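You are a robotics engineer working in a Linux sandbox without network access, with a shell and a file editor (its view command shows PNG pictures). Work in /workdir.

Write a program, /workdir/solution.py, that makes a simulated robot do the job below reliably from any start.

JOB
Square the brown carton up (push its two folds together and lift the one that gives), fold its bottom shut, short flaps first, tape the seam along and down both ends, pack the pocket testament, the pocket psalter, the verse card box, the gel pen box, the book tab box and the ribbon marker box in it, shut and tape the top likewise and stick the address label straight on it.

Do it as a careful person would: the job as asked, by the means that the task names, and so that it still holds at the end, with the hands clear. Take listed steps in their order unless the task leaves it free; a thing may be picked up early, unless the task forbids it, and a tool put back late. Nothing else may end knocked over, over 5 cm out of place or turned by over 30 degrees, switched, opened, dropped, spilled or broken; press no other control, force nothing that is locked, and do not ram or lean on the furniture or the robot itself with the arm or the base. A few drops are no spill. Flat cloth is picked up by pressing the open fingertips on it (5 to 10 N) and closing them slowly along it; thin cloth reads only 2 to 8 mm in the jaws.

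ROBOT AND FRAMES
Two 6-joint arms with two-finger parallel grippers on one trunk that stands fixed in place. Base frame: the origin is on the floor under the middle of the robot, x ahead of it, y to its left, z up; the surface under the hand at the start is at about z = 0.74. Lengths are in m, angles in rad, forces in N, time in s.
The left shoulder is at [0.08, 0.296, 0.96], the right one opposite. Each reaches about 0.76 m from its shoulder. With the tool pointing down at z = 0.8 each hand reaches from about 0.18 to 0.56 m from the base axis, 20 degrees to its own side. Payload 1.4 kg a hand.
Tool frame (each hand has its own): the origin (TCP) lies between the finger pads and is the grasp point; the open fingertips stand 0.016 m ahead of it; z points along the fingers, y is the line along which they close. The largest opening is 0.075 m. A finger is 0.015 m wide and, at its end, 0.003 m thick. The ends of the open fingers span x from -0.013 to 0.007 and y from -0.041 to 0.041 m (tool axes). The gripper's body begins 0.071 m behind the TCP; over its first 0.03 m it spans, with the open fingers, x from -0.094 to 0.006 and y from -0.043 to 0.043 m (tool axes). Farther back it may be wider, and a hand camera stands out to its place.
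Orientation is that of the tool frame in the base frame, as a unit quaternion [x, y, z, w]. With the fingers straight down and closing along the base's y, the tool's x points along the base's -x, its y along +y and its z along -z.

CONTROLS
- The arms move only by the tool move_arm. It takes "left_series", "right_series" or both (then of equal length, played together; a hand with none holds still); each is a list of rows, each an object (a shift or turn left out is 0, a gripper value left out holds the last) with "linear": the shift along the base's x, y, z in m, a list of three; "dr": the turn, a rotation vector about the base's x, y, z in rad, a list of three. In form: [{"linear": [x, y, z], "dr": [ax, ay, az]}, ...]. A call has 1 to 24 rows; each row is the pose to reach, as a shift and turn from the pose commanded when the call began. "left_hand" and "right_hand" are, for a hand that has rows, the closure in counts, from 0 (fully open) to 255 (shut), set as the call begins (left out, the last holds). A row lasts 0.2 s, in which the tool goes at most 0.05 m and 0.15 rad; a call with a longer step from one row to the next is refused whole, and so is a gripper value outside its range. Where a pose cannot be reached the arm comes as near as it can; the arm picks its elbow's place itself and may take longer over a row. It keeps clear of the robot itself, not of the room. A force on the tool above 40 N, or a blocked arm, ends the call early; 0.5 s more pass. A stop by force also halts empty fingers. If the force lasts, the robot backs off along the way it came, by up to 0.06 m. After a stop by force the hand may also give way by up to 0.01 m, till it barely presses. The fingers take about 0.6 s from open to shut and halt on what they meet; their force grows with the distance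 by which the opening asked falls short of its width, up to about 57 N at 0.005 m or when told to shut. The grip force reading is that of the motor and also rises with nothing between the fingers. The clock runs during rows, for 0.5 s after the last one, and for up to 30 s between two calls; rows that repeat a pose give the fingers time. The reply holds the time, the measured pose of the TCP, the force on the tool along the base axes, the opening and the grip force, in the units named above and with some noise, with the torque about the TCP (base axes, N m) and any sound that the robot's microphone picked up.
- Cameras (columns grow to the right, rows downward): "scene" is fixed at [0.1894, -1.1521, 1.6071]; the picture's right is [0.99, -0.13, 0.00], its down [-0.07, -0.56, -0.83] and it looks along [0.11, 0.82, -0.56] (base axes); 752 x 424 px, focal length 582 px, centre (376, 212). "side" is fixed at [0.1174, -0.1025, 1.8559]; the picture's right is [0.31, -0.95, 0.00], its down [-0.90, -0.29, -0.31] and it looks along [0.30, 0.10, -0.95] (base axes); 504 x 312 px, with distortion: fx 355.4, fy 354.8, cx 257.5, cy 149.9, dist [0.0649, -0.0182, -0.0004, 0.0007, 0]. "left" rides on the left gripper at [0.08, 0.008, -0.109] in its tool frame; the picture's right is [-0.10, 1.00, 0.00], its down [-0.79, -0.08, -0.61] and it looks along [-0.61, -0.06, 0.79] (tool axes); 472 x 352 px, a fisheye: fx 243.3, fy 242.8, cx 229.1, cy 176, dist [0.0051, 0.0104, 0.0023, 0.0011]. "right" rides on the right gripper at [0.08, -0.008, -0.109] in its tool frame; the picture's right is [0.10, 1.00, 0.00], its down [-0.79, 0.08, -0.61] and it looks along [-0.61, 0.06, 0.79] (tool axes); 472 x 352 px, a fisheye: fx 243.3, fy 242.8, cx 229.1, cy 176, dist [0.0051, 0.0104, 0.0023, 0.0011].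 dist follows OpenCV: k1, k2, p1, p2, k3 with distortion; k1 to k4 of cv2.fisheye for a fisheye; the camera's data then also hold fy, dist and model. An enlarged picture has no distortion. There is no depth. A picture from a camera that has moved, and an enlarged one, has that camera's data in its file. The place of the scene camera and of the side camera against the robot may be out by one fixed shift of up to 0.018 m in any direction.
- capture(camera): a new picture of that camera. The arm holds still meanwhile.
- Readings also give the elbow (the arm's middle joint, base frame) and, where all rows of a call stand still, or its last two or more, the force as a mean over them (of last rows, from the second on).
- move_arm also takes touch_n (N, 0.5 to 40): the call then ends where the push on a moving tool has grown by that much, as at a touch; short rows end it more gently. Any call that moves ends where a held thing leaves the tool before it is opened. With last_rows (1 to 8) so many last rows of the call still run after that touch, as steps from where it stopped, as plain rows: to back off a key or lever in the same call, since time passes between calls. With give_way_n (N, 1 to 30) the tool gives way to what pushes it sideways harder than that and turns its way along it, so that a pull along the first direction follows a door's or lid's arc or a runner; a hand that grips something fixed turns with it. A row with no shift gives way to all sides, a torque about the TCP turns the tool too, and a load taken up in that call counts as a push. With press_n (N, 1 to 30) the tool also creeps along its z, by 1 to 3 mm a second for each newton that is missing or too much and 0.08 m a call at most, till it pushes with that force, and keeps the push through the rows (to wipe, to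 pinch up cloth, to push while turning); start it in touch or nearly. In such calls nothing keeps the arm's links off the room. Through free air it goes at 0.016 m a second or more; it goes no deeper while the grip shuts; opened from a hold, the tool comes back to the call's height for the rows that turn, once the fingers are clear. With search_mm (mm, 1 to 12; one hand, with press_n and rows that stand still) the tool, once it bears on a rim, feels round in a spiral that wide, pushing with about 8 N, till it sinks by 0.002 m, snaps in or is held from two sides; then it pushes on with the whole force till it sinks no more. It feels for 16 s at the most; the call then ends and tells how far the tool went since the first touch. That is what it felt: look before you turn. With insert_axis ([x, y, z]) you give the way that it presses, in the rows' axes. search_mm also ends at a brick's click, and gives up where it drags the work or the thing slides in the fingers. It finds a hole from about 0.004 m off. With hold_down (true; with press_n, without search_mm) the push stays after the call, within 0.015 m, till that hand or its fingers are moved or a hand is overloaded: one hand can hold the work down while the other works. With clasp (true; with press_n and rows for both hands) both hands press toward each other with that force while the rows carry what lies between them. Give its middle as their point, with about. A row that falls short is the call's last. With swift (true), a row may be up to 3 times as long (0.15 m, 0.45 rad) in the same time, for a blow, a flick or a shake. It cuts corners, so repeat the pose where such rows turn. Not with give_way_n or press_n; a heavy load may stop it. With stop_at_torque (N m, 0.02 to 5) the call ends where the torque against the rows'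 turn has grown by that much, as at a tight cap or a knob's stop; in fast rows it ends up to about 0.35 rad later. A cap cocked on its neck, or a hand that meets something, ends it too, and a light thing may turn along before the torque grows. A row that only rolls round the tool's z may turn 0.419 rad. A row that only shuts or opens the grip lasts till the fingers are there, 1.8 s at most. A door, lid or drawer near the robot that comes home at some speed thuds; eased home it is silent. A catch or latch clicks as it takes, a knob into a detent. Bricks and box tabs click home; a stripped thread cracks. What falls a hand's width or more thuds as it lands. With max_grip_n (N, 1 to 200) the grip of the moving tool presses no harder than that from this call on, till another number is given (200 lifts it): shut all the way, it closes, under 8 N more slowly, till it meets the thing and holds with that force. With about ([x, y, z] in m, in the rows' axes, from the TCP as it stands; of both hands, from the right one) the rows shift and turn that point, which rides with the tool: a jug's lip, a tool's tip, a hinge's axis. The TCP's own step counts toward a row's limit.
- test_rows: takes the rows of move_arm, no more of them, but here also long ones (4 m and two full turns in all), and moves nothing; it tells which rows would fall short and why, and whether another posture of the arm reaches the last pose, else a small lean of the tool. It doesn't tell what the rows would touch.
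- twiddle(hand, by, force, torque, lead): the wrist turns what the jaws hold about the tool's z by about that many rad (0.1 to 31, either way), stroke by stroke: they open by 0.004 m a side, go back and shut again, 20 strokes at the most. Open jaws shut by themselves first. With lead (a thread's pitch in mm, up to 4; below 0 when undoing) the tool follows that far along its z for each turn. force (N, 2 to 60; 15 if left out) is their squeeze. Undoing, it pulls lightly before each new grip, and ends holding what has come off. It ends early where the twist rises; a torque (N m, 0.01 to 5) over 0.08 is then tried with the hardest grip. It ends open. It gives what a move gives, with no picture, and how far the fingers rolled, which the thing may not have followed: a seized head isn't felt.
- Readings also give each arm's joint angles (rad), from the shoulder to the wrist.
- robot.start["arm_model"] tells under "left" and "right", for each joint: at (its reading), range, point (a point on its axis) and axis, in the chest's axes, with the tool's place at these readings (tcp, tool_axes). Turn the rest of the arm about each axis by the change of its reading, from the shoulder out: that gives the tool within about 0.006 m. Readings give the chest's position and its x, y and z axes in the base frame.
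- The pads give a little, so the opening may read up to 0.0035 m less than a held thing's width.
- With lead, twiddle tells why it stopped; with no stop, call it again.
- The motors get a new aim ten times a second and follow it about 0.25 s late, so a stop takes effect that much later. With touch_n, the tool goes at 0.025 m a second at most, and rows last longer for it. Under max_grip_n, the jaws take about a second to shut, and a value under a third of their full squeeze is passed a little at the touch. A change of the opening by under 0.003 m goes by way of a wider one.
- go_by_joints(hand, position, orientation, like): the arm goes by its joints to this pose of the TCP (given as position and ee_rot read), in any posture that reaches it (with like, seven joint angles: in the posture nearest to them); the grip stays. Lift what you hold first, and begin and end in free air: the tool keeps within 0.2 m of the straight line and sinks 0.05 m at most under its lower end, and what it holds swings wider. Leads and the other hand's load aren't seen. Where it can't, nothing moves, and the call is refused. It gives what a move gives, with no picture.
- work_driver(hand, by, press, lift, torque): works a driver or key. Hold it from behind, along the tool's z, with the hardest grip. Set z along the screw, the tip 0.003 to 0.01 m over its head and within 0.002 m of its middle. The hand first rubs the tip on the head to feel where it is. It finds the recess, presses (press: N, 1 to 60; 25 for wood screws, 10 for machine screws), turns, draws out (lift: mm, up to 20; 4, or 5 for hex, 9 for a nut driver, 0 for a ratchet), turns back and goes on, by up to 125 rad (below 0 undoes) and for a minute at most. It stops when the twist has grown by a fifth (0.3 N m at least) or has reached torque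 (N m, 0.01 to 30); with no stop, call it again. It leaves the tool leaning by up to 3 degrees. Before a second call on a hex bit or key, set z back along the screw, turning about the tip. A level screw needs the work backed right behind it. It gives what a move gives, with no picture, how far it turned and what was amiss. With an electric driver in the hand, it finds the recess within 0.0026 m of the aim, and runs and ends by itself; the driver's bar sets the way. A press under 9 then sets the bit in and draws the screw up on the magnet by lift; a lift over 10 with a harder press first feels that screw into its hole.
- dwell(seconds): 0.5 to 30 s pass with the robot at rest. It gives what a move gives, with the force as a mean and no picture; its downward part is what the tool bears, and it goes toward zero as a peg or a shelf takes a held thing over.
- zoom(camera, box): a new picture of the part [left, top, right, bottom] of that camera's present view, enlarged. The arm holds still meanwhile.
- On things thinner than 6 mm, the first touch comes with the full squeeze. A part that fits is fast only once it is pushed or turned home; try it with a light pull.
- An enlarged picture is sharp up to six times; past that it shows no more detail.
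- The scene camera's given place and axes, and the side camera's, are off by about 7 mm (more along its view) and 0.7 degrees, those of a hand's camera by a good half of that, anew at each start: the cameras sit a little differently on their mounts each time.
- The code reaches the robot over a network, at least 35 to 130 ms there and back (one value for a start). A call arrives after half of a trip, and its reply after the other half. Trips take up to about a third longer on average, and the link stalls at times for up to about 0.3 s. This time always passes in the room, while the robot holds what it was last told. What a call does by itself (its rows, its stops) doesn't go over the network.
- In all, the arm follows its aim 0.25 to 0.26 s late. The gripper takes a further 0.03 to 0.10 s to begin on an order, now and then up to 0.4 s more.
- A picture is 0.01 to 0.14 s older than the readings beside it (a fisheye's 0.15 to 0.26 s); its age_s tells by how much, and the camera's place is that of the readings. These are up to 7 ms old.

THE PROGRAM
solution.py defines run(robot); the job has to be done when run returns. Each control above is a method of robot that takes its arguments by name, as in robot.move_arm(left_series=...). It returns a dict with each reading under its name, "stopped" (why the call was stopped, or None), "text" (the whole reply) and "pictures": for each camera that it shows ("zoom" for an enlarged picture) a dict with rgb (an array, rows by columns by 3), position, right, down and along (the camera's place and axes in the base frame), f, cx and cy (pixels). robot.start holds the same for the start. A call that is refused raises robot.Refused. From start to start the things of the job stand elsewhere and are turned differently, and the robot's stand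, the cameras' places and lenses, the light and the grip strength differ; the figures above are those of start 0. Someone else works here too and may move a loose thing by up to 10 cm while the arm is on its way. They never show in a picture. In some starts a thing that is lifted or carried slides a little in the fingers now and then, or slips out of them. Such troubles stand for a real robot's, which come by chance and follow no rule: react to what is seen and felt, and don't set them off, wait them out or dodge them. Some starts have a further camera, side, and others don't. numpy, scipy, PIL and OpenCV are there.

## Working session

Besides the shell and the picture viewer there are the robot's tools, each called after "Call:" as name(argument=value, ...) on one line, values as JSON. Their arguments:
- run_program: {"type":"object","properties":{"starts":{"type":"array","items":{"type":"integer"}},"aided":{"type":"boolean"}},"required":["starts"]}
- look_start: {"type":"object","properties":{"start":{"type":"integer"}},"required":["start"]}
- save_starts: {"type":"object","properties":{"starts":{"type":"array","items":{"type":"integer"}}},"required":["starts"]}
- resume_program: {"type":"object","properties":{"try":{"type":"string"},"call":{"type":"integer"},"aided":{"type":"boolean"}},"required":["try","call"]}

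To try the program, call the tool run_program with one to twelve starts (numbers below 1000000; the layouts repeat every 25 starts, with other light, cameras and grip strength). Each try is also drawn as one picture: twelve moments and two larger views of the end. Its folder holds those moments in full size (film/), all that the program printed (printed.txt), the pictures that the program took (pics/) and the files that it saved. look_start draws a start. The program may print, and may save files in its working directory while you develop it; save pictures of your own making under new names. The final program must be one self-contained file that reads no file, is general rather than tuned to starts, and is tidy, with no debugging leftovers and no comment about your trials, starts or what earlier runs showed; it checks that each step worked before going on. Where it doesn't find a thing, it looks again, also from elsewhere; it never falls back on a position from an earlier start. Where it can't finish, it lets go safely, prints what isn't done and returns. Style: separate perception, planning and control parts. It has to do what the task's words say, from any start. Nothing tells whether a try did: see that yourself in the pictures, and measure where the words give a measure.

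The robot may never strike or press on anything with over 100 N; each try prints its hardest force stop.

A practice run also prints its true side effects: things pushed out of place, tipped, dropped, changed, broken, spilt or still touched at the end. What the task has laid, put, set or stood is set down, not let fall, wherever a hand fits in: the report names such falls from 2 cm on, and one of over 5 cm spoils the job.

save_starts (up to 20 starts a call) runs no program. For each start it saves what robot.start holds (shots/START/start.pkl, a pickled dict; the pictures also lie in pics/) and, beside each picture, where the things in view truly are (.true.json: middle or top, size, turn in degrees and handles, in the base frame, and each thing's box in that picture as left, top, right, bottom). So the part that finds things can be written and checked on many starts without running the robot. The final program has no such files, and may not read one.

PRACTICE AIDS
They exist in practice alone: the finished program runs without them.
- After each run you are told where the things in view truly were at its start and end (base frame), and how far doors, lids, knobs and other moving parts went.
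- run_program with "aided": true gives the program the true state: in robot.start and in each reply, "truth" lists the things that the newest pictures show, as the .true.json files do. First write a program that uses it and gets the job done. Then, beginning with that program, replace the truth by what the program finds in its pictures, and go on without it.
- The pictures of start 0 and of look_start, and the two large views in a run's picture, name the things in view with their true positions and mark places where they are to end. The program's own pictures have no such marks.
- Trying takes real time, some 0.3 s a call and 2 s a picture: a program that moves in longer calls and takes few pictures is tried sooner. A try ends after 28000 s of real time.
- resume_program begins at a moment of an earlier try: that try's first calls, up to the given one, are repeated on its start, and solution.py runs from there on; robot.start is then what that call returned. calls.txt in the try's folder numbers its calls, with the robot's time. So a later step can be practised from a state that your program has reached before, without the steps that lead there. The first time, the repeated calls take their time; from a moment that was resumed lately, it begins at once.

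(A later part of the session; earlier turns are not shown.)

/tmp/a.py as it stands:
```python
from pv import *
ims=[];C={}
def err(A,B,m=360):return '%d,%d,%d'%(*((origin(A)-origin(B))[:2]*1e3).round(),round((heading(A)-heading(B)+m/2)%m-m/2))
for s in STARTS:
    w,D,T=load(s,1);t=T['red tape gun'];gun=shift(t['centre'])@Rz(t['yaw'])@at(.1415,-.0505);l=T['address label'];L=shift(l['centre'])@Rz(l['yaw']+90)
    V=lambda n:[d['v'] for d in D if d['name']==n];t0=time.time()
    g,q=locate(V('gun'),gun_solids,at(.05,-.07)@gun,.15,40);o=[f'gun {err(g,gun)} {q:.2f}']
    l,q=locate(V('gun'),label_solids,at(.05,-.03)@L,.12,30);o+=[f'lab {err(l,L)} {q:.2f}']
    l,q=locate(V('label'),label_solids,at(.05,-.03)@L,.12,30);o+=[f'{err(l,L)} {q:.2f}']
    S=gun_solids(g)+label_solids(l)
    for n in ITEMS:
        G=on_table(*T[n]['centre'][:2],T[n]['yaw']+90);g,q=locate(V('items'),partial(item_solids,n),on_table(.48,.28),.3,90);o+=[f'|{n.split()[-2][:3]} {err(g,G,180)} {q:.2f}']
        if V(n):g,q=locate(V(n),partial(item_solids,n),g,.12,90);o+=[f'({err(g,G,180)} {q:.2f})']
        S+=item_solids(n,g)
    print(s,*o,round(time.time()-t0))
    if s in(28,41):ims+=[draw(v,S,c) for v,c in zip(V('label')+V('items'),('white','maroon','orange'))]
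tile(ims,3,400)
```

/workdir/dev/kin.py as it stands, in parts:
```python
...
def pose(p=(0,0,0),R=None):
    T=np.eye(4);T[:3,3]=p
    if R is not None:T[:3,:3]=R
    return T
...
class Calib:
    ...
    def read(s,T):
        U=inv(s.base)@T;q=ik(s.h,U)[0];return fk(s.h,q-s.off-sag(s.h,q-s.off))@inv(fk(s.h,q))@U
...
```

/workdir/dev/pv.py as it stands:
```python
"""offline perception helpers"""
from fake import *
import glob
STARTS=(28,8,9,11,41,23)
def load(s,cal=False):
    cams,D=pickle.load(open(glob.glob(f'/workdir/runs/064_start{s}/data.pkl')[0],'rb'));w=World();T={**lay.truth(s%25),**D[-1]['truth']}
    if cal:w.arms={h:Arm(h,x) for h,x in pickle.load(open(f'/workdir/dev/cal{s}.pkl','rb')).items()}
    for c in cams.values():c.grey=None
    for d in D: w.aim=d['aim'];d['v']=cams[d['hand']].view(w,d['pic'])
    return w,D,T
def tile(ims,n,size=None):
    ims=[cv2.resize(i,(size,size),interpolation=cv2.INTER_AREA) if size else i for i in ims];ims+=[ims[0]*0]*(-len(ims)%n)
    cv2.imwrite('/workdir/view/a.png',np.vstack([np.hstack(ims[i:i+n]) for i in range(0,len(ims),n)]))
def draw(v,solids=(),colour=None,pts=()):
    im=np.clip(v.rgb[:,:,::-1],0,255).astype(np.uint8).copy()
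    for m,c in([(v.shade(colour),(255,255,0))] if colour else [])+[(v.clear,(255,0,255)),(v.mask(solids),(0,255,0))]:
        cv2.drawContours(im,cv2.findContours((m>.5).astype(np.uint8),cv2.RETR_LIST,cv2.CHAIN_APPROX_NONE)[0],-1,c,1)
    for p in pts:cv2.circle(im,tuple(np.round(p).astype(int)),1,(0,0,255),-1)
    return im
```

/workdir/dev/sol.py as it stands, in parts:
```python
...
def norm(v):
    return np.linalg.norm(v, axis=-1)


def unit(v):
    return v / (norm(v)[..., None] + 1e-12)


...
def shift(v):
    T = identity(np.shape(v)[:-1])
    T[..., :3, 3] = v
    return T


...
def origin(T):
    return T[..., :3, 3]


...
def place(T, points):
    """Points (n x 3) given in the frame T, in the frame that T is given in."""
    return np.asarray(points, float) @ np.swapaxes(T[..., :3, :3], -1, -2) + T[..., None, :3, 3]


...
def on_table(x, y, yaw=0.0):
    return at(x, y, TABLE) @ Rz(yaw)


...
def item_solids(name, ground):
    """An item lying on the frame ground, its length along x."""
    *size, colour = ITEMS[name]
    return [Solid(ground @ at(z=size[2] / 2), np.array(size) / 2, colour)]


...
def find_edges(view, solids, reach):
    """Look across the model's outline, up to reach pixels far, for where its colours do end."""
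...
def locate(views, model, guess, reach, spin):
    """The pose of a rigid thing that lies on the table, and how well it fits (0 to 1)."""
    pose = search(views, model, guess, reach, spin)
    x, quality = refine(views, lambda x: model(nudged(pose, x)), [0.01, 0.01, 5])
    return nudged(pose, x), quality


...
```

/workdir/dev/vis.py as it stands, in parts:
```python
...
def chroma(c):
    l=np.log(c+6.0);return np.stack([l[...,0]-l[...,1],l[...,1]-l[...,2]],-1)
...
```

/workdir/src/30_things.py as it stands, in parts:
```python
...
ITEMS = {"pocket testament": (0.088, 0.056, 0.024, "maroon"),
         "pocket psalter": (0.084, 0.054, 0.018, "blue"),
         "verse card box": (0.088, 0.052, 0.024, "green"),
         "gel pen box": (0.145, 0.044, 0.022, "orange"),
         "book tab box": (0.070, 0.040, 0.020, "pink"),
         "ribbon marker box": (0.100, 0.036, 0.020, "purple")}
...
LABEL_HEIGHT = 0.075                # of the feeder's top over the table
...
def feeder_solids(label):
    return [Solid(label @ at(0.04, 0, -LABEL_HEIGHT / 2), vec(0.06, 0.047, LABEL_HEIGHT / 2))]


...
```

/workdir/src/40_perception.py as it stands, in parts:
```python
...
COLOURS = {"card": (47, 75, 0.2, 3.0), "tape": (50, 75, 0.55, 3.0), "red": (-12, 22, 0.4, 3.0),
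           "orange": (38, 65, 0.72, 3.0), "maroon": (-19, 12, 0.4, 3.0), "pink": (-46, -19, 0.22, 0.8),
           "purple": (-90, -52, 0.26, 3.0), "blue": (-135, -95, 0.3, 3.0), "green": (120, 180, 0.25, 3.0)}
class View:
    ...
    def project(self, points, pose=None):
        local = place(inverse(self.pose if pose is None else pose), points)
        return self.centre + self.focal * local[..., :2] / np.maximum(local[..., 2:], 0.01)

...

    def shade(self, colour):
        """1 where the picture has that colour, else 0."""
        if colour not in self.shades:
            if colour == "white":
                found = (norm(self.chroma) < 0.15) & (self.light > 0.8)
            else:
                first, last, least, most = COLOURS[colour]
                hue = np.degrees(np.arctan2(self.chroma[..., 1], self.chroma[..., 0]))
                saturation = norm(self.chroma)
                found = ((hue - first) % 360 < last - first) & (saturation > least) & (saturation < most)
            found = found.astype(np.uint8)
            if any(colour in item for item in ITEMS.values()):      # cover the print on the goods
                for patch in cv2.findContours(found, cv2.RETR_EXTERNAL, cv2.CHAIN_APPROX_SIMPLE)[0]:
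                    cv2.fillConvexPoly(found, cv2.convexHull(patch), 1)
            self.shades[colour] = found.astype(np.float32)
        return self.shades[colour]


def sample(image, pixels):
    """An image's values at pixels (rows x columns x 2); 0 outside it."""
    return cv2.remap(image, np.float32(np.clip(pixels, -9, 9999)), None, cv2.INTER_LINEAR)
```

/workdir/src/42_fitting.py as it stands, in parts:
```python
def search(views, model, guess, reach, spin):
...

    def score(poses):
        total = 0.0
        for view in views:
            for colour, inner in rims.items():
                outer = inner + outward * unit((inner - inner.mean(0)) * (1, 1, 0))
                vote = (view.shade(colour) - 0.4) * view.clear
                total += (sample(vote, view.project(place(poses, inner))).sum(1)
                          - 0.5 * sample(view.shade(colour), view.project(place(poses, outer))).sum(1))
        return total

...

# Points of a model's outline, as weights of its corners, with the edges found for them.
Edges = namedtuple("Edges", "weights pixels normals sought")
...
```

```bash
cd /workdir; sed -i 's/"orange": (38, 65, 0.72, 3.0)/"orange": (46, 66, 0.6, 3.0)/' src/40_perception.py; cat > /tmp/d.py <<'E'
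from pv import *
ims=[]
for s,n,name in ((8,'gel pen box','items'),(41,'gel pen box','items'),(41,'ribbon marker box','ribbon marker box'),(11,'pocket psalter','pocket psalter')):
    w,D,T=load(s,1);V=[d['v'] for d in D if d['name']==name];G=on_table(*T[n]['centre'][:2],T[n]['yaw']+90)
    g,q=locate(V,partial(item_solids,n),on_table(.48,.28),.3,90);print(s,origin(g)-origin(G),q)
    S=item_solids(n,g);ims+=[draw(v,S,ITEMS[n][3],find_edges(v,S,4).pixels) for v in V]
tile(ims,3,472)
E
tools/py /tmp/d.py
```

```text
8 [-0.001 -0.001  0.   ] 0.8144329896907216
41 [-0.006  0.017  0.   ] 0.6666666666666666
41 [-0.007 -0.002  0.   ] 0.8
11 [0.006 0.002 0.   ] 0.7857142857142857
```

View /workdir/view/a.png

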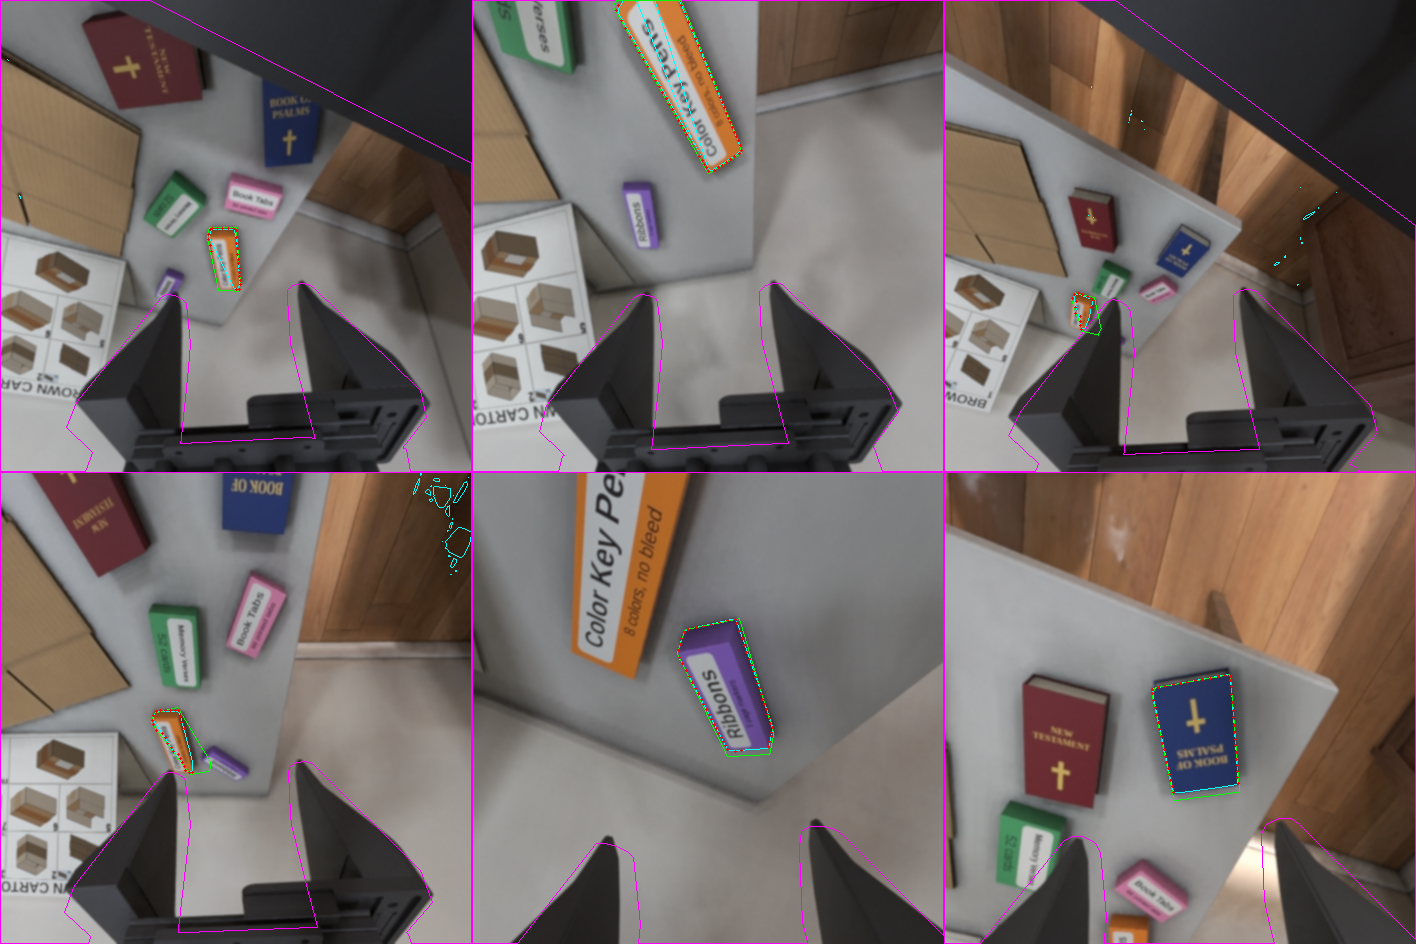

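```bash
cd /workdir; python3 - <<'E'
p='src/40_perception.py';s=open(p).read()
a=s.index('    def shade(self, colour):');b=s.index('def sample(')
s=s[:a]+'''    def shade(self, colour):
        """1 where the picture has that colour, else 0."""
        if colour not in self.shades:
            self.shades[colour] = np.float32(self.coloured(colour))
        return self.shades[colour]

    def coloured(self, colour):
        saturation = norm(self.chroma)
        if colour == "white":
            paper = np.uint8((saturation < 0.15) & (self.light > 0.75))
            return cv2.morphologyEx(paper, cv2.MORPH_CLOSE, np.ones((7, 7)))
        if colour == "slate":
            return (saturation < 0.25) & (self.light < 0.6)
        first, last, least, most = COLOURS[colour]
        hue = np.degrees(np.arctan2(self.chroma[..., 1], self.chroma[..., 0]))
        tinged = ((hue - first) % 360 < last - first) & (saturation > 0.1) & (saturation < most)
        strong = tinged & (saturation > least)
        return cover_print(strong, tinged) if any(colour in item for item in ITEMS.values()) else strong


def cover_print(strong, tinged):
    """The patches of strong colour, with their thin pale margins and the print that these enclose."""
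    broad = cv2.dilate(cv2.erode(np.uint8(tinged & ~strong), np.ones((7, 7))), np.ones((13, 13)))
    patches = cv2.connectedComponents(np.uint8(strong | (tinged & (broad == 0))))[1]
    found = np.uint8(np.isin(patches, patches[strong]))
    for patch in cv2.findContours(found, cv2.RETR_EXTERNAL, cv2.CHAIN_APPROX_SIMPLE)[0]:
        cv2.fillConvexPoly(found, cv2.convexHull(patch), 1)
    return found


'''+s[b:]
open(p,'w').write(s)
p='src/42_fitting.py';s=open(p).read()
a=s.index('    def score(poses):');b=s.index('# Points of a model')
s=s[:a]+'''    def pose(trials):
        return guess @ shift(middle + trials * (1, 1, 0)) @ Rz(trials[..., 2]) @ shift(-middle)

    def score(trials):
        total, poses = 0.0, pose(trials)
        for view in views:
            for colour, inner in rims.items():
                outer = inner + outward * unit((inner - inner.mean(0)) * (1, 1, 0))
                vote = (view.shade(colour) - 0.4) * view.clear
                total += (sample(vote, view.project(place(poses, inner))).sum(1)
                          - 0.5 * sample(view.shade(colour), view.project(place(poses, outer))).sum(1))
        return total

    random, limit = np.random.default_rng(0), np.array([reach, reach, spin])
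    trials = random.uniform(-limit, limit, (1 + int(80 * reach), 1000, 3))
    leads = np.vstack(trials)[np.argsort(np.hstack([score(batch) for batch in trials]))[-50:]]
    for spread in (0.015, 0.01, 0.007, 0.005, 0.003, 0.002):
        steps = random.normal(0, spread * np.array([1, 1, 20 / outward]), (15, *leads.shape))
        trials = np.clip([leads, *(leads + steps)], -limit, limit)
        scores = score(np.vstack(trials)).reshape(len(trials), -1)
        leads = trials[scores.argmax(0), np.arange(len(leads))]
    return pose(leads[scores.max(0).argmax()])


'''+s[b:]
open(p,'w').write(s)
p='src/30_things.py';s=open(p).read()
s=s.replace("at(0.04, 0, -LABEL_HEIGHT / 2), vec(0.06, 0.047, LABEL_HEIGHT / 2))]","at(0.034, 0, -LABEL_HEIGHT / 2), vec(0.054, 0.047, LABEL_HEIGHT / 2), \"slate\")]")
open(p,'w').write(s)
E
sed -i "s/locate(V('gun'),label_solids,at(.05,-.03)@L,.12,30)/locate(V('gun'),label_solids,search(V('gun'),lambda p:label_solids(p)+feeder_solids(p),at(.05,-.03)@L,.15,30),.012,6)/; s/locate(V('label'),label_solids,at(.05,-.03)@L,.12,30)/locate(V('label'),label_solids,search(V('label'),lambda p:label_solids(p)+feeder_solids(p),at(.05,-.03)@L,.15,30),.012,6)/" /tmp/a.py; tools/py /tmp/a.py; grep -ho "Setback('.*" runs/0[45-6]*/log.txt | sort -u | cut -c1-520
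```

```text
28 gun 2,-3,-1 0.69 lab -1,-2,0 0.68 -1,0,0 0.68 |poc 1,-3,0 1.00 (3,-3,0 1.00) |poc 1,-4,-1 1.00 |car 0,-3,-1 1.00 |pen 0,-4,0 0.85 (0,-6,0 0.89) |tab 0,-3,-1 1.00 |mar -3,-4,0 1.00 1
8 gun 4,-3,1 0.61 lab 3,-2,0 0.85 2,-3,0 0.97 |poc 0,0,2 0.77 |poc -2,-2,0 0.88 |car 1,0,0 1.00 (1,-1,0 1.00) |pen -1,-1,0 0.87 |tab -1,-1,0 1.00 |mar 0,1,0 1.00 (-1,0,1 0.94) 1
9 gun 0,-2,0 0.70 lab 1,-3,0 0.67 0,-2,0 0.75 |poc 1,1,0 0.86 |poc 0,1,0 0.86 |car 1,2,0 1.00 (1,1,-1 1.00) |pen -1,0,0 0.81 |tab 0,2,-1 1.00 |mar -2,3,1 1.00 (-4,-1,1 0.82) 1
11 gun 4,0,0 0.75 lab 3,-2,0 0.69 2,-2,0 0.80 |poc -1,0,0 0.88 |poc -1,-1,-1 0.74 (1,0,0 1.00) |car -1,0,0 1.00 |pen -2,-2,0 0.71 |tab -3,-1,0 1.00 (0,-1,0 1.00) |mar -4,1,-1 1.00 1
41 gun 4,-5,0 0.72 lab 4,-7,0 0.75 0,-6,0 0.95 |poc -1,-1,0 0.90 |poc -1,-2,0 0.84 |car -1,-2,0 1.00 (-1,-2,0 1.00) |pen -6,17,15 0.65 |tab -2,-2,0 1.00 |mar -6,-1,0 1.00 (-8,-2,0 0.83) 1
23 gun 4,-3,0 0.60 lab 2,-3,1 0.67 2,-1,0 0.65 |poc 1,1,1 0.97 (0,-1,0 1.00) |poc 0,0,1 1.00 |car 1,3,-1 1.00 |pen -1,1,1 0.88 (-1,1,0 0.87) |tab 1,2,0 1.00 |mar -3,4,-1 1.00 1
Setback('stopped in row 1 (right hand): the force on the tool passed its limit at 43 N (the readings are from after the stop); the commanded pose is now the measured one')
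Setback('there is no room for the hands')
```

```bash
cd /workdir; wc -l src/*.py dev/rig.py; cat src/00_head.py src/10_geometry.py src/20_arm.py
```

```text
   23 src/00_head.py
  124 src/10_geometry.py
  141 src/20_arm.py
  161 src/30_things.py
  146 src/40_perception.py
  159 src/42_fitting.py
  180 src/50_planning.py
  234 src/52_plan_carton.py
  134 src/54_plan_tape.py
  143 src/56_plan_goods.py
   78 src/60_control.py
  190 src/70_job.py
  153 dev/rig.py
 1866 total
"""Set up, pack, tape and label a shipping carton with two arms.

The file has five parts: models (geometry, arms, things), perception, planning,
control, and the job, which strings the steps together and checks each of them.
Poses are 4 x 4 matrices in the base frame; a stack of them is a path. Lengths
are in metres and forces in newtons; angles are in degrees, except joint angles.
"""
from collections import namedtuple
from dataclasses import dataclass, field, replace
from functools import partial

import cv2
import numpy as np
from scipy.optimize import least_squares
from scipy.spatial.transform import Rotation

HANDS = ("left", "right")
SIDE = {"left": 1.0, "right": -1.0}
TABLE = 0.74


class Setback(Exception):
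    """A step did not have its effect, or cannot be carried out."""
# ======================================================================================
# Models: geometry
# ======================================================================================

def vec(x=0.0, y=0.0, z=0.0):
    return np.stack(np.broadcast_arrays(x, y, z), -1).astype(float)


def norm(v):
    return np.linalg.norm(v, axis=-1)


def unit(v):
    return v / (norm(v)[..., None] + 1e-12)


def identity(shape):
    T = np.empty(shape + (4, 4))
    T[...] = np.eye(4)
    return T


def shift(v):
    T = identity(np.shape(v)[:-1])
    T[..., :3, 3] = v
    return T


def at(x=0.0, y=0.0, z=0.0):
    return shift(vec(x, y, z))


def turn(axis, degrees):
    T = identity(np.shape(degrees))
    i, j = (axis + 1) % 3, (axis + 2) % 3
    T[..., i, i] = T[..., j, j] = cos(degrees)
    T[..., j, i] = sin(degrees)
    T[..., i, j] = -sin(degrees)
    return T


def Rx(degrees):
    return turn(0, degrees)


def Ry(degrees):
    return turn(1, degrees)


def Rz(degrees):
    return turn(2, degrees)


def sin(degrees):
    return np.sin(np.radians(degrees))


def cos(degrees):
    return np.cos(np.radians(degrees))


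def twist(x):
    """The pose with shift x[:3] and rotation vector x[3:]."""
    x = np.array(x, float)
    T = shift(x[..., :3])
    T[..., :3, :3] = Rotation.from_rotvec(x[..., 3:]).as_matrix()
    return T


def inverse(T):
    U = identity(T.shape[:-2])
    U[..., :3, :3] = np.swapaxes(T[..., :3, :3], -1, -2)
    U[..., :3, 3] = -rotate(U, origin(T))
    return U


def origin(T):
    return T[..., :3, 3]


def rotate(T, v):
    return (T[..., :3, :3] @ np.asarray(v, float)[..., None])[..., 0]


def place(T, points):
    """Points (n x 3) given in the frame T, in the frame that T is given in."""
    return np.asarray(points, float) @ np.swapaxes(T[..., :3, :3], -1, -2) + T[..., None, :3, 3]


def difference(A, B):
    """The shift and the rotation vector, in base axes, that lead from A to B."""
    R = B[..., :3, :3] @ np.swapaxes(A[..., :3, :3], -1, -2)
    return origin(B) - origin(A), Rotation.from_matrix(R).as_rotvec()


def blend(A, B, share):
    move, spin = difference(A, B)
    share = np.asarray(share, float)[..., None]
    T = shift(origin(A) + share * move)
    T[..., :3, :3] = Rotation.from_rotvec(share * spin).as_matrix() @ A[..., :3, :3]
    return T


def heading(T):
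    return np.degrees(np.arctan2(T[..., 1, 0], T[..., 0, 0]))


def on_table(x, y, yaw=0.0):
    return at(x, y, TABLE) @ Rz(yaw)


def path(*poses):
    """Poses and paths joined into one path."""
    return np.concatenate([np.reshape(T, (-1, 4, 4)) for T in poses])


def subdivide(paths, step, spin):
    """Paths of equal length, cut alike into steps of at most step (m) and spin (rad)."""
    steps = [difference(P[:-1], P[1:]) for P in paths.values()]
    need = np.max([np.maximum(norm(m) / step, norm(s) / spin) for m, s in steps], axis=0)
    counts = np.maximum(np.ceil(need), 1).astype(int)
    leg = np.repeat(np.arange(len(counts)), counts)
    share = np.concatenate([np.arange(1, n + 1) / n for n in counts])
    return {name: path(P[0], blend(P[leg], P[leg + 1], share)) for name, P in paths.items()}
# ======================================================================================
# Models: the arms
# ======================================================================================

DOWN = Ry(180)                      # fingers straight down, camera toward the robot
FROM_TIP = at(z=-0.015)             # the TCP as seen from the fingertips
FULL_OPENING = 0.075

JOINT_LOW = np.array([-2.583, -1.536, -1.536, -1.536, -1.536, -2.059])
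JOINT_HIGH = np.array([2.583, 2.059, 1.483, 1.536, 1.536, 2.059])
JOINT_STIFFNESS = np.array([280, 280, 280, 13.5, 13.5, 12.0])          # N m / rad
JOINT_FLEX = np.radians([0, 0.1, 0.1, 0.5, 0.7, 0])                    # unread, per N m
JOINT_PLAY = np.radians([0, 0.25, 0.1, 0.1, 0.1, 0])
LINK_MASSES = ((1, (0, 0, 0.13), 1.4), (2, (0.12, 0, 0.05), 1.0), (3, (0.05, 0, 0.02), 0.45),
               (4, (0.03, 0, 0), 0.4), (5, (0.08, 0, 0), 0.6))
LINK_OFFSETS = (at(0.02), at(z=0.264), at(0.245, 0, 0.06), at(0.074))
FLANGE = at(0.1663, 0, -0.044) @ Ry(90)


def arm_spheres():
    """Balls that cover an arm: link, centre, radius and the finger (-1, 0, 1) they ride on."""
    rods = [(0, (0, 0, -0.04), (0.01, 0, 0), 0.052, 2, 0),
            (1, (0, 0, 0.05), (0, 0, 0.264), 0.042, 5, 0),
            (2, (0.05, 0, 0.06), (0.245, 0, 0.06), 0.038, 6, 0),
            (3, (0.03, 0, 0.04), (0.03, 0, 0.04), 0.034, 1, 0),
            (3, (0.074, 0, 0.055), (0.074, 0, 0), 0.035, 3, 0),
            (6, (-0.044, 0, -0.14), (-0.044, 0, -0.1), 0.031, 3, 0),
            (6, (-0.083, -0.035, -0.08), (-0.083, 0.035, -0.08), 0.012, 4, 0),
            (6, (-0.005, -0.035, -0.08), (-0.005, 0.035, -0.08), 0.012, 4, 0),
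            (6, (0.01, 0, -0.125), (0.06, 0, -0.125), 0.008, 4, 0),
            (6, (0.088, 0, -0.119), (0.088, 0, -0.119), 0.02, 1, 0)]
    for s in (-1, 1):
        rods += [(6, (0, s * 0.002, 0.011), (-0.002, s * 0.008, -0.022), 0.004, 4, s),
                 (6, (-0.004, s * 0.009, -0.036), (-0.004, s * 0.017, -0.06), 0.008, 3, s),
                 (6, (-0.02, s * 0.003, -0.006), (-0.078, s * 0.016, -0.062), 0.006, 5, s)]
    balls = [(link, centre, radius, finger) for link, a, b, radius, count, finger in rods
             for centre in np.linspace(a, b, count)]
    return [np.array(column) for column in zip(*balls)]


BALL_LINK, BALL_CENTRE, BALL_RADIUS, BALL_FINGER = arm_spheres()
MOVING_BALLS = np.flatnonzero(BALL_LINK > 0)
BODY_BALLS = np.flatnonzero((BALL_LINK > 0) & ((BALL_FINGER == 0) | (BALL_CENTRE[:, 2] < -0.03)))
LIMB_BALLS = np.flatnonzero(BALL_LINK <= 2)[:-1]
TOOL_BALLS = np.flatnonzero(BALL_LINK == 6)[3:]


class Arm:
    """One arm's kinematics, with the errors by which it differs from its readings.

    errors: six joint offsets, the twist of the arm's foot and the twist of its camera.
    """

    ERROR_SPREAD = np.r_[np.radians([1, 1, 1, 3, 3, 3]), [0.012] * 3, np.radians([0.6, 0.6, 0.01]),
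                         [0.004] * 3, np.radians([0.4] * 3)]

    def __init__(self, hand, errors=np.zeros(18)):
        self.hand = hand
        self.errors = errors
        self.foot = at(0.06, 0.3 * SIDE[hand], 0.96)
        self.misplacement = self.foot @ twist(errors[6:12]) @ inverse(self.foot)
        self.camera_twist = twist(errors[12:])

    def frames(self, q):
        """The nominal frames of the six links and of the tool."""
        a = np.degrees(np.moveaxis(q, -1, 0))
        frames = [self.foot @ Rz(a[0])]
        for offset, joint in zip(LINK_OFFSETS, (Ry(a[1]), Ry(a[2]), Ry(a[3]), Rz(-a[4]))):
            frames.append(frames[-1] @ offset @ joint)
        frames.append(frames[-1] @ Rx(a[5]))
        return frames + [frames[-1] @ FLANGE]

    def solve(self, T):
        """Nominal joint angles for a tool pose, and the reach that is left (negative: too far)."""
        wrist = inverse(self.foot) @ T @ inverse(FLANGE)
        x, y, z = np.moveaxis(origin(wrist), -1, 0)
        q1 = np.arctan2(y, x)
        M = Rz(-np.degrees(q1)) @ wrist
        q5 = -np.arcsin(np.clip(M[..., 1, 0], -1, 1))
        pitch = np.arctan2(-M[..., 2, 0], M[..., 0, 0])
        q6 = np.arctan2(-M[..., 1, 2], M[..., 1, 1])
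        out, up = np.hypot(x, y) - 0.02 - 0.074 * np.cos(pitch), z + 0.074 * np.sin(pitch)
        upper, fore, span = 0.264, np.hypot(0.245, 0.06), np.hypot(out, up)
        bend = np.arccos(np.clip((span ** 2 - upper ** 2 - fore ** 2) / (2 * upper * fore), -1, 1))
        q2 = np.arctan2(out, up) - np.arctan2(fore * np.sin(bend), upper + fore * np.cos(bend))
        q3 = bend - np.arctan2(0.245, 0.06)
        q4 = (pitch - q2 - q3 + np.pi) % (2 * np.pi) - np.pi
        return np.stack([q1, q2, q3, q4, q5, q6], -1), upper + fore - span

    @staticmethod
    def torques(frames, link, point, force):
        """The joint torques of a force (base axes) at a point of a link."""
        spot = origin(frames[link]) + rotate(frames[link], point)
        torque = np.zeros(spot.shape[:-1] + (6,))
        for joint, (axis, sign) in enumerate(((2, 1), (1, 1), (1, 1), (1, 1), (2, -1), (0, 1))):
            if joint <= link:
                moment = np.cross(spot - origin(frames[joint]), force)
                torque[..., joint] = sign * (frames[joint][..., :3, axis] * moment).sum(-1)
        return torque

    def sag(self, q):
        """How far the arm's weight bends the joints beyond their readings."""
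        frames = self.frames(q)
        load = sum(self.torques(frames, link, centre, (0, 0, -9.81 * mass))
                   for link, centre, mass in LINK_MASSES)
        return JOINT_FLEX * load + JOINT_PLAY * np.tanh(load / 0.05)

    def tool(self, q, sag=None):
        """Where the tool truly is when the joints read q."""
        sag = self.sag(q) if sag is None else sag
        return self.misplacement @ self.frames(q + self.errors[:6] + sag)[-1]

    def posture(self, T):
        """The joint readings, sag aside, of a true tool pose, and their room (rad) to a limit."""
        q, slack = self.solve(inverse(self.misplacement) @ T)
        q = q - self.errors[:6]
        room = np.minimum(q - JOINT_LOW, JOINT_HIGH - q).min(-1)
        return q, np.minimum(room, 8 * slack)

    def true(self, reading):
        return self.tool(self.solve(reading)[0])

    def reading(self, T):
        """The pose to command so that the tool truly gets to T, within the joints' ranges."""
        q = self.posture(T)[0]
        q = np.clip(q - self.sag(q), JOINT_LOW + 0.01, JOINT_HIGH - 0.01)
        q[..., 2] = np.maximum(q[..., 2], -1.15)
        return self.frames(q)[-1]

    def pressing(self, T, force, point=(0, 0, 0.015)):
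        """The pose to aim at so that the soft arm, held up at T, exerts the force there."""
        q = self.solve(inverse(self.misplacement) @ T)[0]
        frames = self.frames(q)
        bent = self.frames(q + self.torques(frames, 6, point, force) / JOINT_STIFFNESS)
        return T @ inverse(frames[-1]) @ bent[-1]

    def balls(self, q, opening, true=True):
        """The centres of the covering balls, truly or as the robot's own checks see them."""
        frames = np.stack(self.frames(q + self.errors[:6] if true else q), -3)
        frames = (self.misplacement @ frames if true else frames)[..., BALL_LINK, :, :]
        return origin(frames) + rotate(frames, BALL_CENTRE + vec(y=BALL_FINGER * opening / 2))
```

```bash
cd /workdir; cat src/30_things.py src/40_perception.py
```

```text
# ======================================================================================
# Models: the things of the job
# ======================================================================================

# A convex part of a thing; its form is "box", "drum" (round about z) or "sheet" (thin in z).
Solid = namedtuple("Solid", "pose half colour form", defaults=(None, "box"))

UNIT_BOX = np.array([(x, y, z) for z in (-1, 1) for x in (-1, 1) for y in (-1, 1)], float)
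UNIT_DRUM = np.array([(cos(a), sin(a), z) for z in (-1, 1) for a in range(0, 360, 12)])


def corners_of(solid):
    return place(solid.pose, solid.half * (UNIT_DRUM if solid.form == "drum" else UNIT_BOX))


BOARD = 0.0033
HALF_LENGTH, HALF_WIDTH = 0.1117, 0.0767        # to the middle of the walls' board
LONG_HINGE, SHORT_HINGE = 0.051, 0.0475         # flap hinges, from half the carton's height
FLAP = 0.075
FLAT = 2.3                                      # the wall angle of the carton as it comes

# Length, width, height and colour of what is to be packed.
ITEMS = {"pocket testament": (0.088, 0.056, 0.024, "maroon"),
         "pocket psalter": (0.084, 0.054, 0.018, "blue"),
         "verse card box": (0.088, 0.052, 0.024, "green"),
         "gel pen box": (0.145, 0.044, 0.022, "orange"),
         "book tab box": (0.070, 0.040, 0.020, "pink"),
         "ribbon marker box": (0.100, 0.036, 0.020, "purple")}


@dataclass(frozen=True)
class Carton:
    """The carton's state.

    ground: the frame on the table under the middle of its lowest wall or end, y along its length.
    tumbles: quarter turns about y from lying with its bottom toward the robot.
    wall: the angle of the short walls, 90 when squared.
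    bottom, top: the angles of the flaps on the front, left, back and right walls, 90 when shut.
    """

    ground: np.ndarray
    tumbles: int = 0
    wall: float = FLAT
    bottom: tuple = (0, 0, 0, 0)
    top: tuple = (0, 0, 0, 0)

    @property
    def middle(self):
        """The level frame in the middle of the squared carton."""
        lying = HALF_WIDTH + BOARD / 2
        heights = (lying, LONG_HINGE + FLAP, lying, LONG_HINGE + BOARD / 2 + 0.0005)
        return self.ground @ at(z=heights[self.tumbles])

    @property
    def mouth(self):
        """The level frame on the middle of the upper end's seam."""
        return self.middle @ at(z=LONG_HINGE + BOARD / 2)

    @property
    def upper_flaps(self):
        """The angles of the near, far, left and right flaps of the end that is up."""
        front, left, back, right = self.bottom if self.tumbles == 1 else self.top
        return (front, back, left, right) if self.tumbles == 1 else (back, front, left, right)

    def with_upper_flaps(self, near, far, left, right):
        if self.tumbles == 1:
            return replace(self, bottom=(near, left, far, right))
        return replace(self, top=(far, left, near, right))

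    def solids(self):
        body = self.middle @ Ry(90 * self.tumbles)
        rise = 2 * HALF_WIDTH * vec(0, -cos(self.wall), sin(self.wall))
        rise[2] += BOARD * max(0.0, cos(self.wall)) ** 8
        right, left = vec(0, -HALF_LENGTH, -HALF_WIDTH), vec(0, HALF_LENGTH, -HALF_WIDTH)
        corners = [right, left, left + rise, right + rise, right]
        parts = []
        for i in range(4):
            run = corners[i + 1] - corners[i]
            slope = np.degrees(np.arctan2(run[2], run[1]))
            wall = body @ shift(corners[i] + run / 2) @ Rx(slope)
            hinge, half = (LONG_HINGE, SHORT_HINGE)[i % 2], norm(run) / 2 - BOARD / 2
            parts.append(Solid(wall, vec(hinge, half, BOARD / 2), "card", "sheet"))
            for end, angle in ((-1, self.bottom[i]), (1, self.top[i])):
                flap = wall @ at(end * hinge) @ Ry(-end * angle) @ at(end * FLAP / 2)
                parts.append(Solid(flap, vec(FLAP / 2, half - 0.003, BOARD / 2), "card", "sheet"))
        return parts


def item_solids(name, ground):
    """An item lying on the frame ground, its length along x."""
    *size, colour = ITEMS[name]
    return [Solid(ground @ at(z=size[2] / 2), np.array(size) / 2, colour)]


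# The gun's frame lies in the middle of its roller: x from the handle toward the roller, z along
# the roller (up as it lies on the table). It lays tape while it travels toward its -y.
ROLLER = 0.012
GUN_HALF_WIDTH = 0.029
GUN_HANDLE_Y = 0.0335
GUN_HANDLE_THICKNESS = 0.022
GUN_WEIGHT, GUN_BALANCE = 4.5, (-0.125, 0.05, 0)


def gun_solids(gun):
    return [Solid(gun @ at(-0.233, GUN_HANDLE_Y), vec(0.062, 0.011, 0.015), "red"),
            Solid(gun @ at(-0.1055, 0.0605), vec(0.053, 0.053, 0.024), "tape", "drum"),
            Solid(gun @ at(-0.1055, 0.0605, 0.0245), vec(0.038, 0.038, 0.0005), "red", "drum"),
            Solid(gun, vec(ROLLER, ROLLER, 0.024), "tape", "drum"),
            Solid(gun @ at(-0.036, 0.04) @ Rz(-62), vec(0.052, 0.001, 0.024), "tape")]


LABEL_HEIGHT = 0.075                # of the feeder's top over the table


def label_solids(label):
    """The label, its length along x."""
    return [Solid(label, vec(0.05, 0.031, 0.0002), "white", "sheet")]


def feeder_solids(label):
    return [Solid(label @ at(0.034, 0, -LABEL_HEIGHT / 2), vec(0.054, 0.047, LABEL_HEIGHT / 2), "slate")]


STAND = [Solid(at(0.0, 0, 0.829), vec(0.152, 0.455, 0.042)), Solid(at(-0.07, 0, 1.3), vec(0.04, 0.04, 0.45))]


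def fixed_solids(flat):
    """The table, and a slanted keep-out zone behind the flat carton, where the sheet leans."""
    x, y, _ = origin(flat.ground @ at(y=-HALF_WIDTH))
    return [Solid(at(0.6, 0, TABLE - 0.1), vec(1.0, 1.5, 0.1)),
            Solid(on_table(x + 0.165, y) @ Ry(25) @ at(0.1, 0, 0.15), vec(0.1, 0.17, 0.15))]


@dataclass
class World:
    """All that the program believes about the robot and the table."""

    arms: dict = field(default_factory=lambda: {hand: Arm(hand) for hand in HANDS})
    aim: dict = field(default_factory=dict)         # hand -> commanded pose, as the robot reads
    opening: dict = field(default_factory=lambda: dict.fromkeys(HANDS, FULL_OPENING))
    load: dict = field(default_factory=dict)        # hand -> held solids, in the tool frame
    fixed: list = field(default_factory=list)
    items: dict = field(default_factory=dict)       # name -> ground frame, while on the table
    packed: dict = field(default_factory=dict)      # name -> ground frame, once in the carton
    carton: Carton = None
    gun: np.ndarray = None                          # while it lies on the table
    feeder: np.ndarray = None                       # the label's frame on its feeder

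    def tool(self, hand):
        return self.arms[hand].true(self.aim[hand])

    def obstacles(self):
        groups = {name: item_solids(name, ground) for name, ground in self.items.items()}
        groups["table"], groups["fixed"] = self.fixed[:1], self.fixed[1:]
        groups["packed"] = [s for name, ground in self.packed.items() for s in item_solids(name, ground)]
        for name, state, solids in (("carton", self.carton, Carton.solids),
                                    ("gun", self.gun, gun_solids),
                                    ("feeder", self.feeder, feeder_solids)):
            if state is not None:
                groups[name] = solids(state)
        return groups
# ======================================================================================
# Perception
# ======================================================================================

def tool_reading(reply, hand):
    T = shift(reply[f"{hand}_position"])
    T[:3, :3] = Rotation.from_quat(reply[f"{hand}_ee_rot"]).as_matrix()
    return T


def camera_reading(picture):
    T = shift(picture["position"])
    axes = np.column_stack([picture["right"], picture["down"], picture["along"]])
    T[:3, :3] = Rotation.from_matrix(axes).as_matrix()
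    return T


class Camera:
    """A hand's camera. Only its enlarged pictures are used, since they have no distortion."""

    def __init__(self, start, hand):
        picture = start["pictures"][hand]
        self.hand = hand
        self.mount = inverse(tool_reading(start, hand)) @ camera_reading(picture)
        self.focal, self.centre = picture["f"], np.array([picture["cx"], picture["cy"]])
        self.size = np.array(picture["rgb"].shape[1::-1])
        self.grey = None

    def box(self, world, target, radius):
        """The part of the fisheye's view that shows a ball round the target."""
        x, y, z = spot = place(inverse(world.tool(self.hand) @ self.mount), [target])[0]
        middle = self.centre + self.focal * np.arctan2(np.hypot(x, y), z) * unit(spot[:2])
        middle = np.clip(middle, 20, self.size - 20)
        half = self.focal * np.arctan2(radius, norm(spot))
        return np.clip([middle - half, middle + half], 0, self.size).astype(int).ravel().tolist()

    def view(self, world, picture):
        view = View(world, self, picture)
        self.grey = view.grey
        return view


def grey_of(chroma, light, guess):
    """The colour cast: the chroma of the table, which is bluer than all the card and wood."""
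    samples = chroma[light > np.median(light)][::7]
    if guess is None:
        warmth = samples.sum(1)
        guess = np.median(samples[warmth < np.percentile(warmth, 40)], 0)
    for reach in (0.15, 0.1, 0.07, 0.05):
        near = samples[norm(samples - guess) < reach]
        guess = near.mean(0) if len(near) > 200 else guess
    return guess


# Hue (degrees) and saturation ranges in the plane of log(red / green) and log(green / blue).
COLOURS = {"card": (47, 75, 0.2, 3.0), "tape": (50, 75, 0.55, 3.0), "red": (-12, 22, 0.4, 3.0),
           "orange": (46, 66, 0.6, 3.0), "maroon": (-19, 12, 0.4, 3.0), "pink": (-46, -19, 0.22, 0.8),
           "purple": (-90, -52, 0.26, 3.0), "blue": (-135, -95, 0.3, 3.0), "green": (120, 180, 0.25, 3.0)}


class View:
    """A picture: from where it was taken, its colours, and where the robot hides things in it."""

    def __init__(self, world, camera, picture):
        arm = world.arms[camera.hand]
        self.hand, self.mount = camera.hand, camera.mount
        self.q = arm.solve(camera_reading(picture) @ inverse(camera.mount))[0]
        self.sag = arm.sag(self.q)
        self.pose = self.pose_on(arm)
        self.focal, self.centre = picture["f"], np.array([picture["cx"], picture["cy"]]) - 0.5
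        self.rgb = cv2.GaussianBlur(picture["rgb"].astype(np.float32), (0, 0), 0.8)
        chroma, light = -np.diff(np.log(self.rgb + 4), axis=-1), self.rgb.mean(-1)
        self.grey = grey_of(chroma, light, camera.grey)
        self.chroma = chroma - self.grey
        self.rgb *= np.exp(np.cumsum(np.r_[0, self.grey])).astype(np.float32)
        self.light = light / np.median(light[(norm(self.chroma) < 0.1) & (light > np.median(light))])
        self.clear = 1 - self.robot_mask(world)
        self.shades = {}

    def pose_on(self, arm):
        return arm.tool(self.q, self.sag) @ self.mount @ arm.camera_twist

    def project(self, points, pose=None):
        local = place(inverse(self.pose if pose is None else pose), points)
        return self.centre + self.focal * local[..., :2] / np.maximum(local[..., 2:], 0.01)

    def blank(self):
        return np.zeros(self.rgb.shape[:2], np.float32)

    def mask(self, solids):
        mask = self.blank()
        for solid in solids:
            hull = cv2.convexHull(np.int32(16 * self.project(corners_of(solid))))
            cv2.fillConvexPoly(mask, hull, 1.0, shift=4)
        return mask

    def robot_mask(self, world):
        rows, columns = np.indices(self.rgb.shape[:2])
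        rays = vec(columns - self.centre[0], rows - self.centre[1], self.focal) @ self.pose[:3, :3].T
        rim = corners_of(STAND[0])[-1] - origin(self.pose)
        mask = np.float32(rays[..., 0] * rim[2] > rays[..., 2] * rim[0])
        for hand, arm in world.arms.items():
            own = hand == self.hand
            q = self.q if own else arm.solve(world.aim[hand])[0]
            balls = arm.balls(q + arm.sag(q), world.opening[hand])
            radii = BALL_RADIUS + (0.004 if own else 0.01)
            ahead = place(inverse(self.pose), balls)[:, 2] > radii + 0.015
            for link, finger in set(zip(BALL_LINK[ahead], BALL_FINGER[ahead])):
                part = ahead & (BALL_LINK == link) & (BALL_FINGER == finger)
                skin = balls[part, None] + radii[part, None, None] * unit(UNIT_DRUM[::3] * (1, 1, 0.4))
                cv2.fillConvexPoly(mask, cv2.convexHull(np.int32(self.project(skin.reshape(-1, 3)))), 1.0)
        return mask

    def shade(self, colour):
        """1 where the picture has that colour, else 0."""
        if colour not in self.shades:
            self.shades[colour] = np.float32(self.coloured(colour))
        return self.shades[colour]

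    def coloured(self, colour):
        saturation = norm(self.chroma)
        if colour == "white":
            paper = np.uint8((saturation < 0.15) & (self.light > 0.75))
            return cv2.morphologyEx(paper, cv2.MORPH_CLOSE, np.ones((7, 7)))
        if colour == "slate":
            return (saturation < 0.25) & (self.light < 0.6)
        first, last, least, most = COLOURS[colour]
        hue = np.degrees(np.arctan2(self.chroma[..., 1], self.chroma[..., 0]))
        tinged = ((hue - first) % 360 < last - first) & (saturation > 0.1) & (saturation < most)
        strong = tinged & (saturation > least)
        return cover_print(strong, tinged) if any(colour in item for item in ITEMS.values()) else strong


def cover_print(strong, tinged):
    """The patches of strong colour, with their thin pale margins and the print that these enclose."""
    broad = cv2.dilate(cv2.erode(np.uint8(tinged & ~strong), np.ones((7, 7))), np.ones((13, 13)))
    patches = cv2.connectedComponents(np.uint8(strong | (tinged & (broad == 0))))[1]
    found = np.uint8(np.isin(patches, patches[strong]))
    for patch in cv2.findContours(found, cv2.RETR_EXTERNAL, cv2.CHAIN_APPROX_SIMPLE)[0]:
        cv2.fillConvexPoly(found, cv2.convexHull(patch), 1)
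    return found


def sample(image, pixels):
    """An image's values at pixels (rows x columns x 2); 0 outside it."""
    return cv2.remap(image, np.float32(np.clip(pixels, -9, 9999)), None, cv2.INTER_LINEAR)
```

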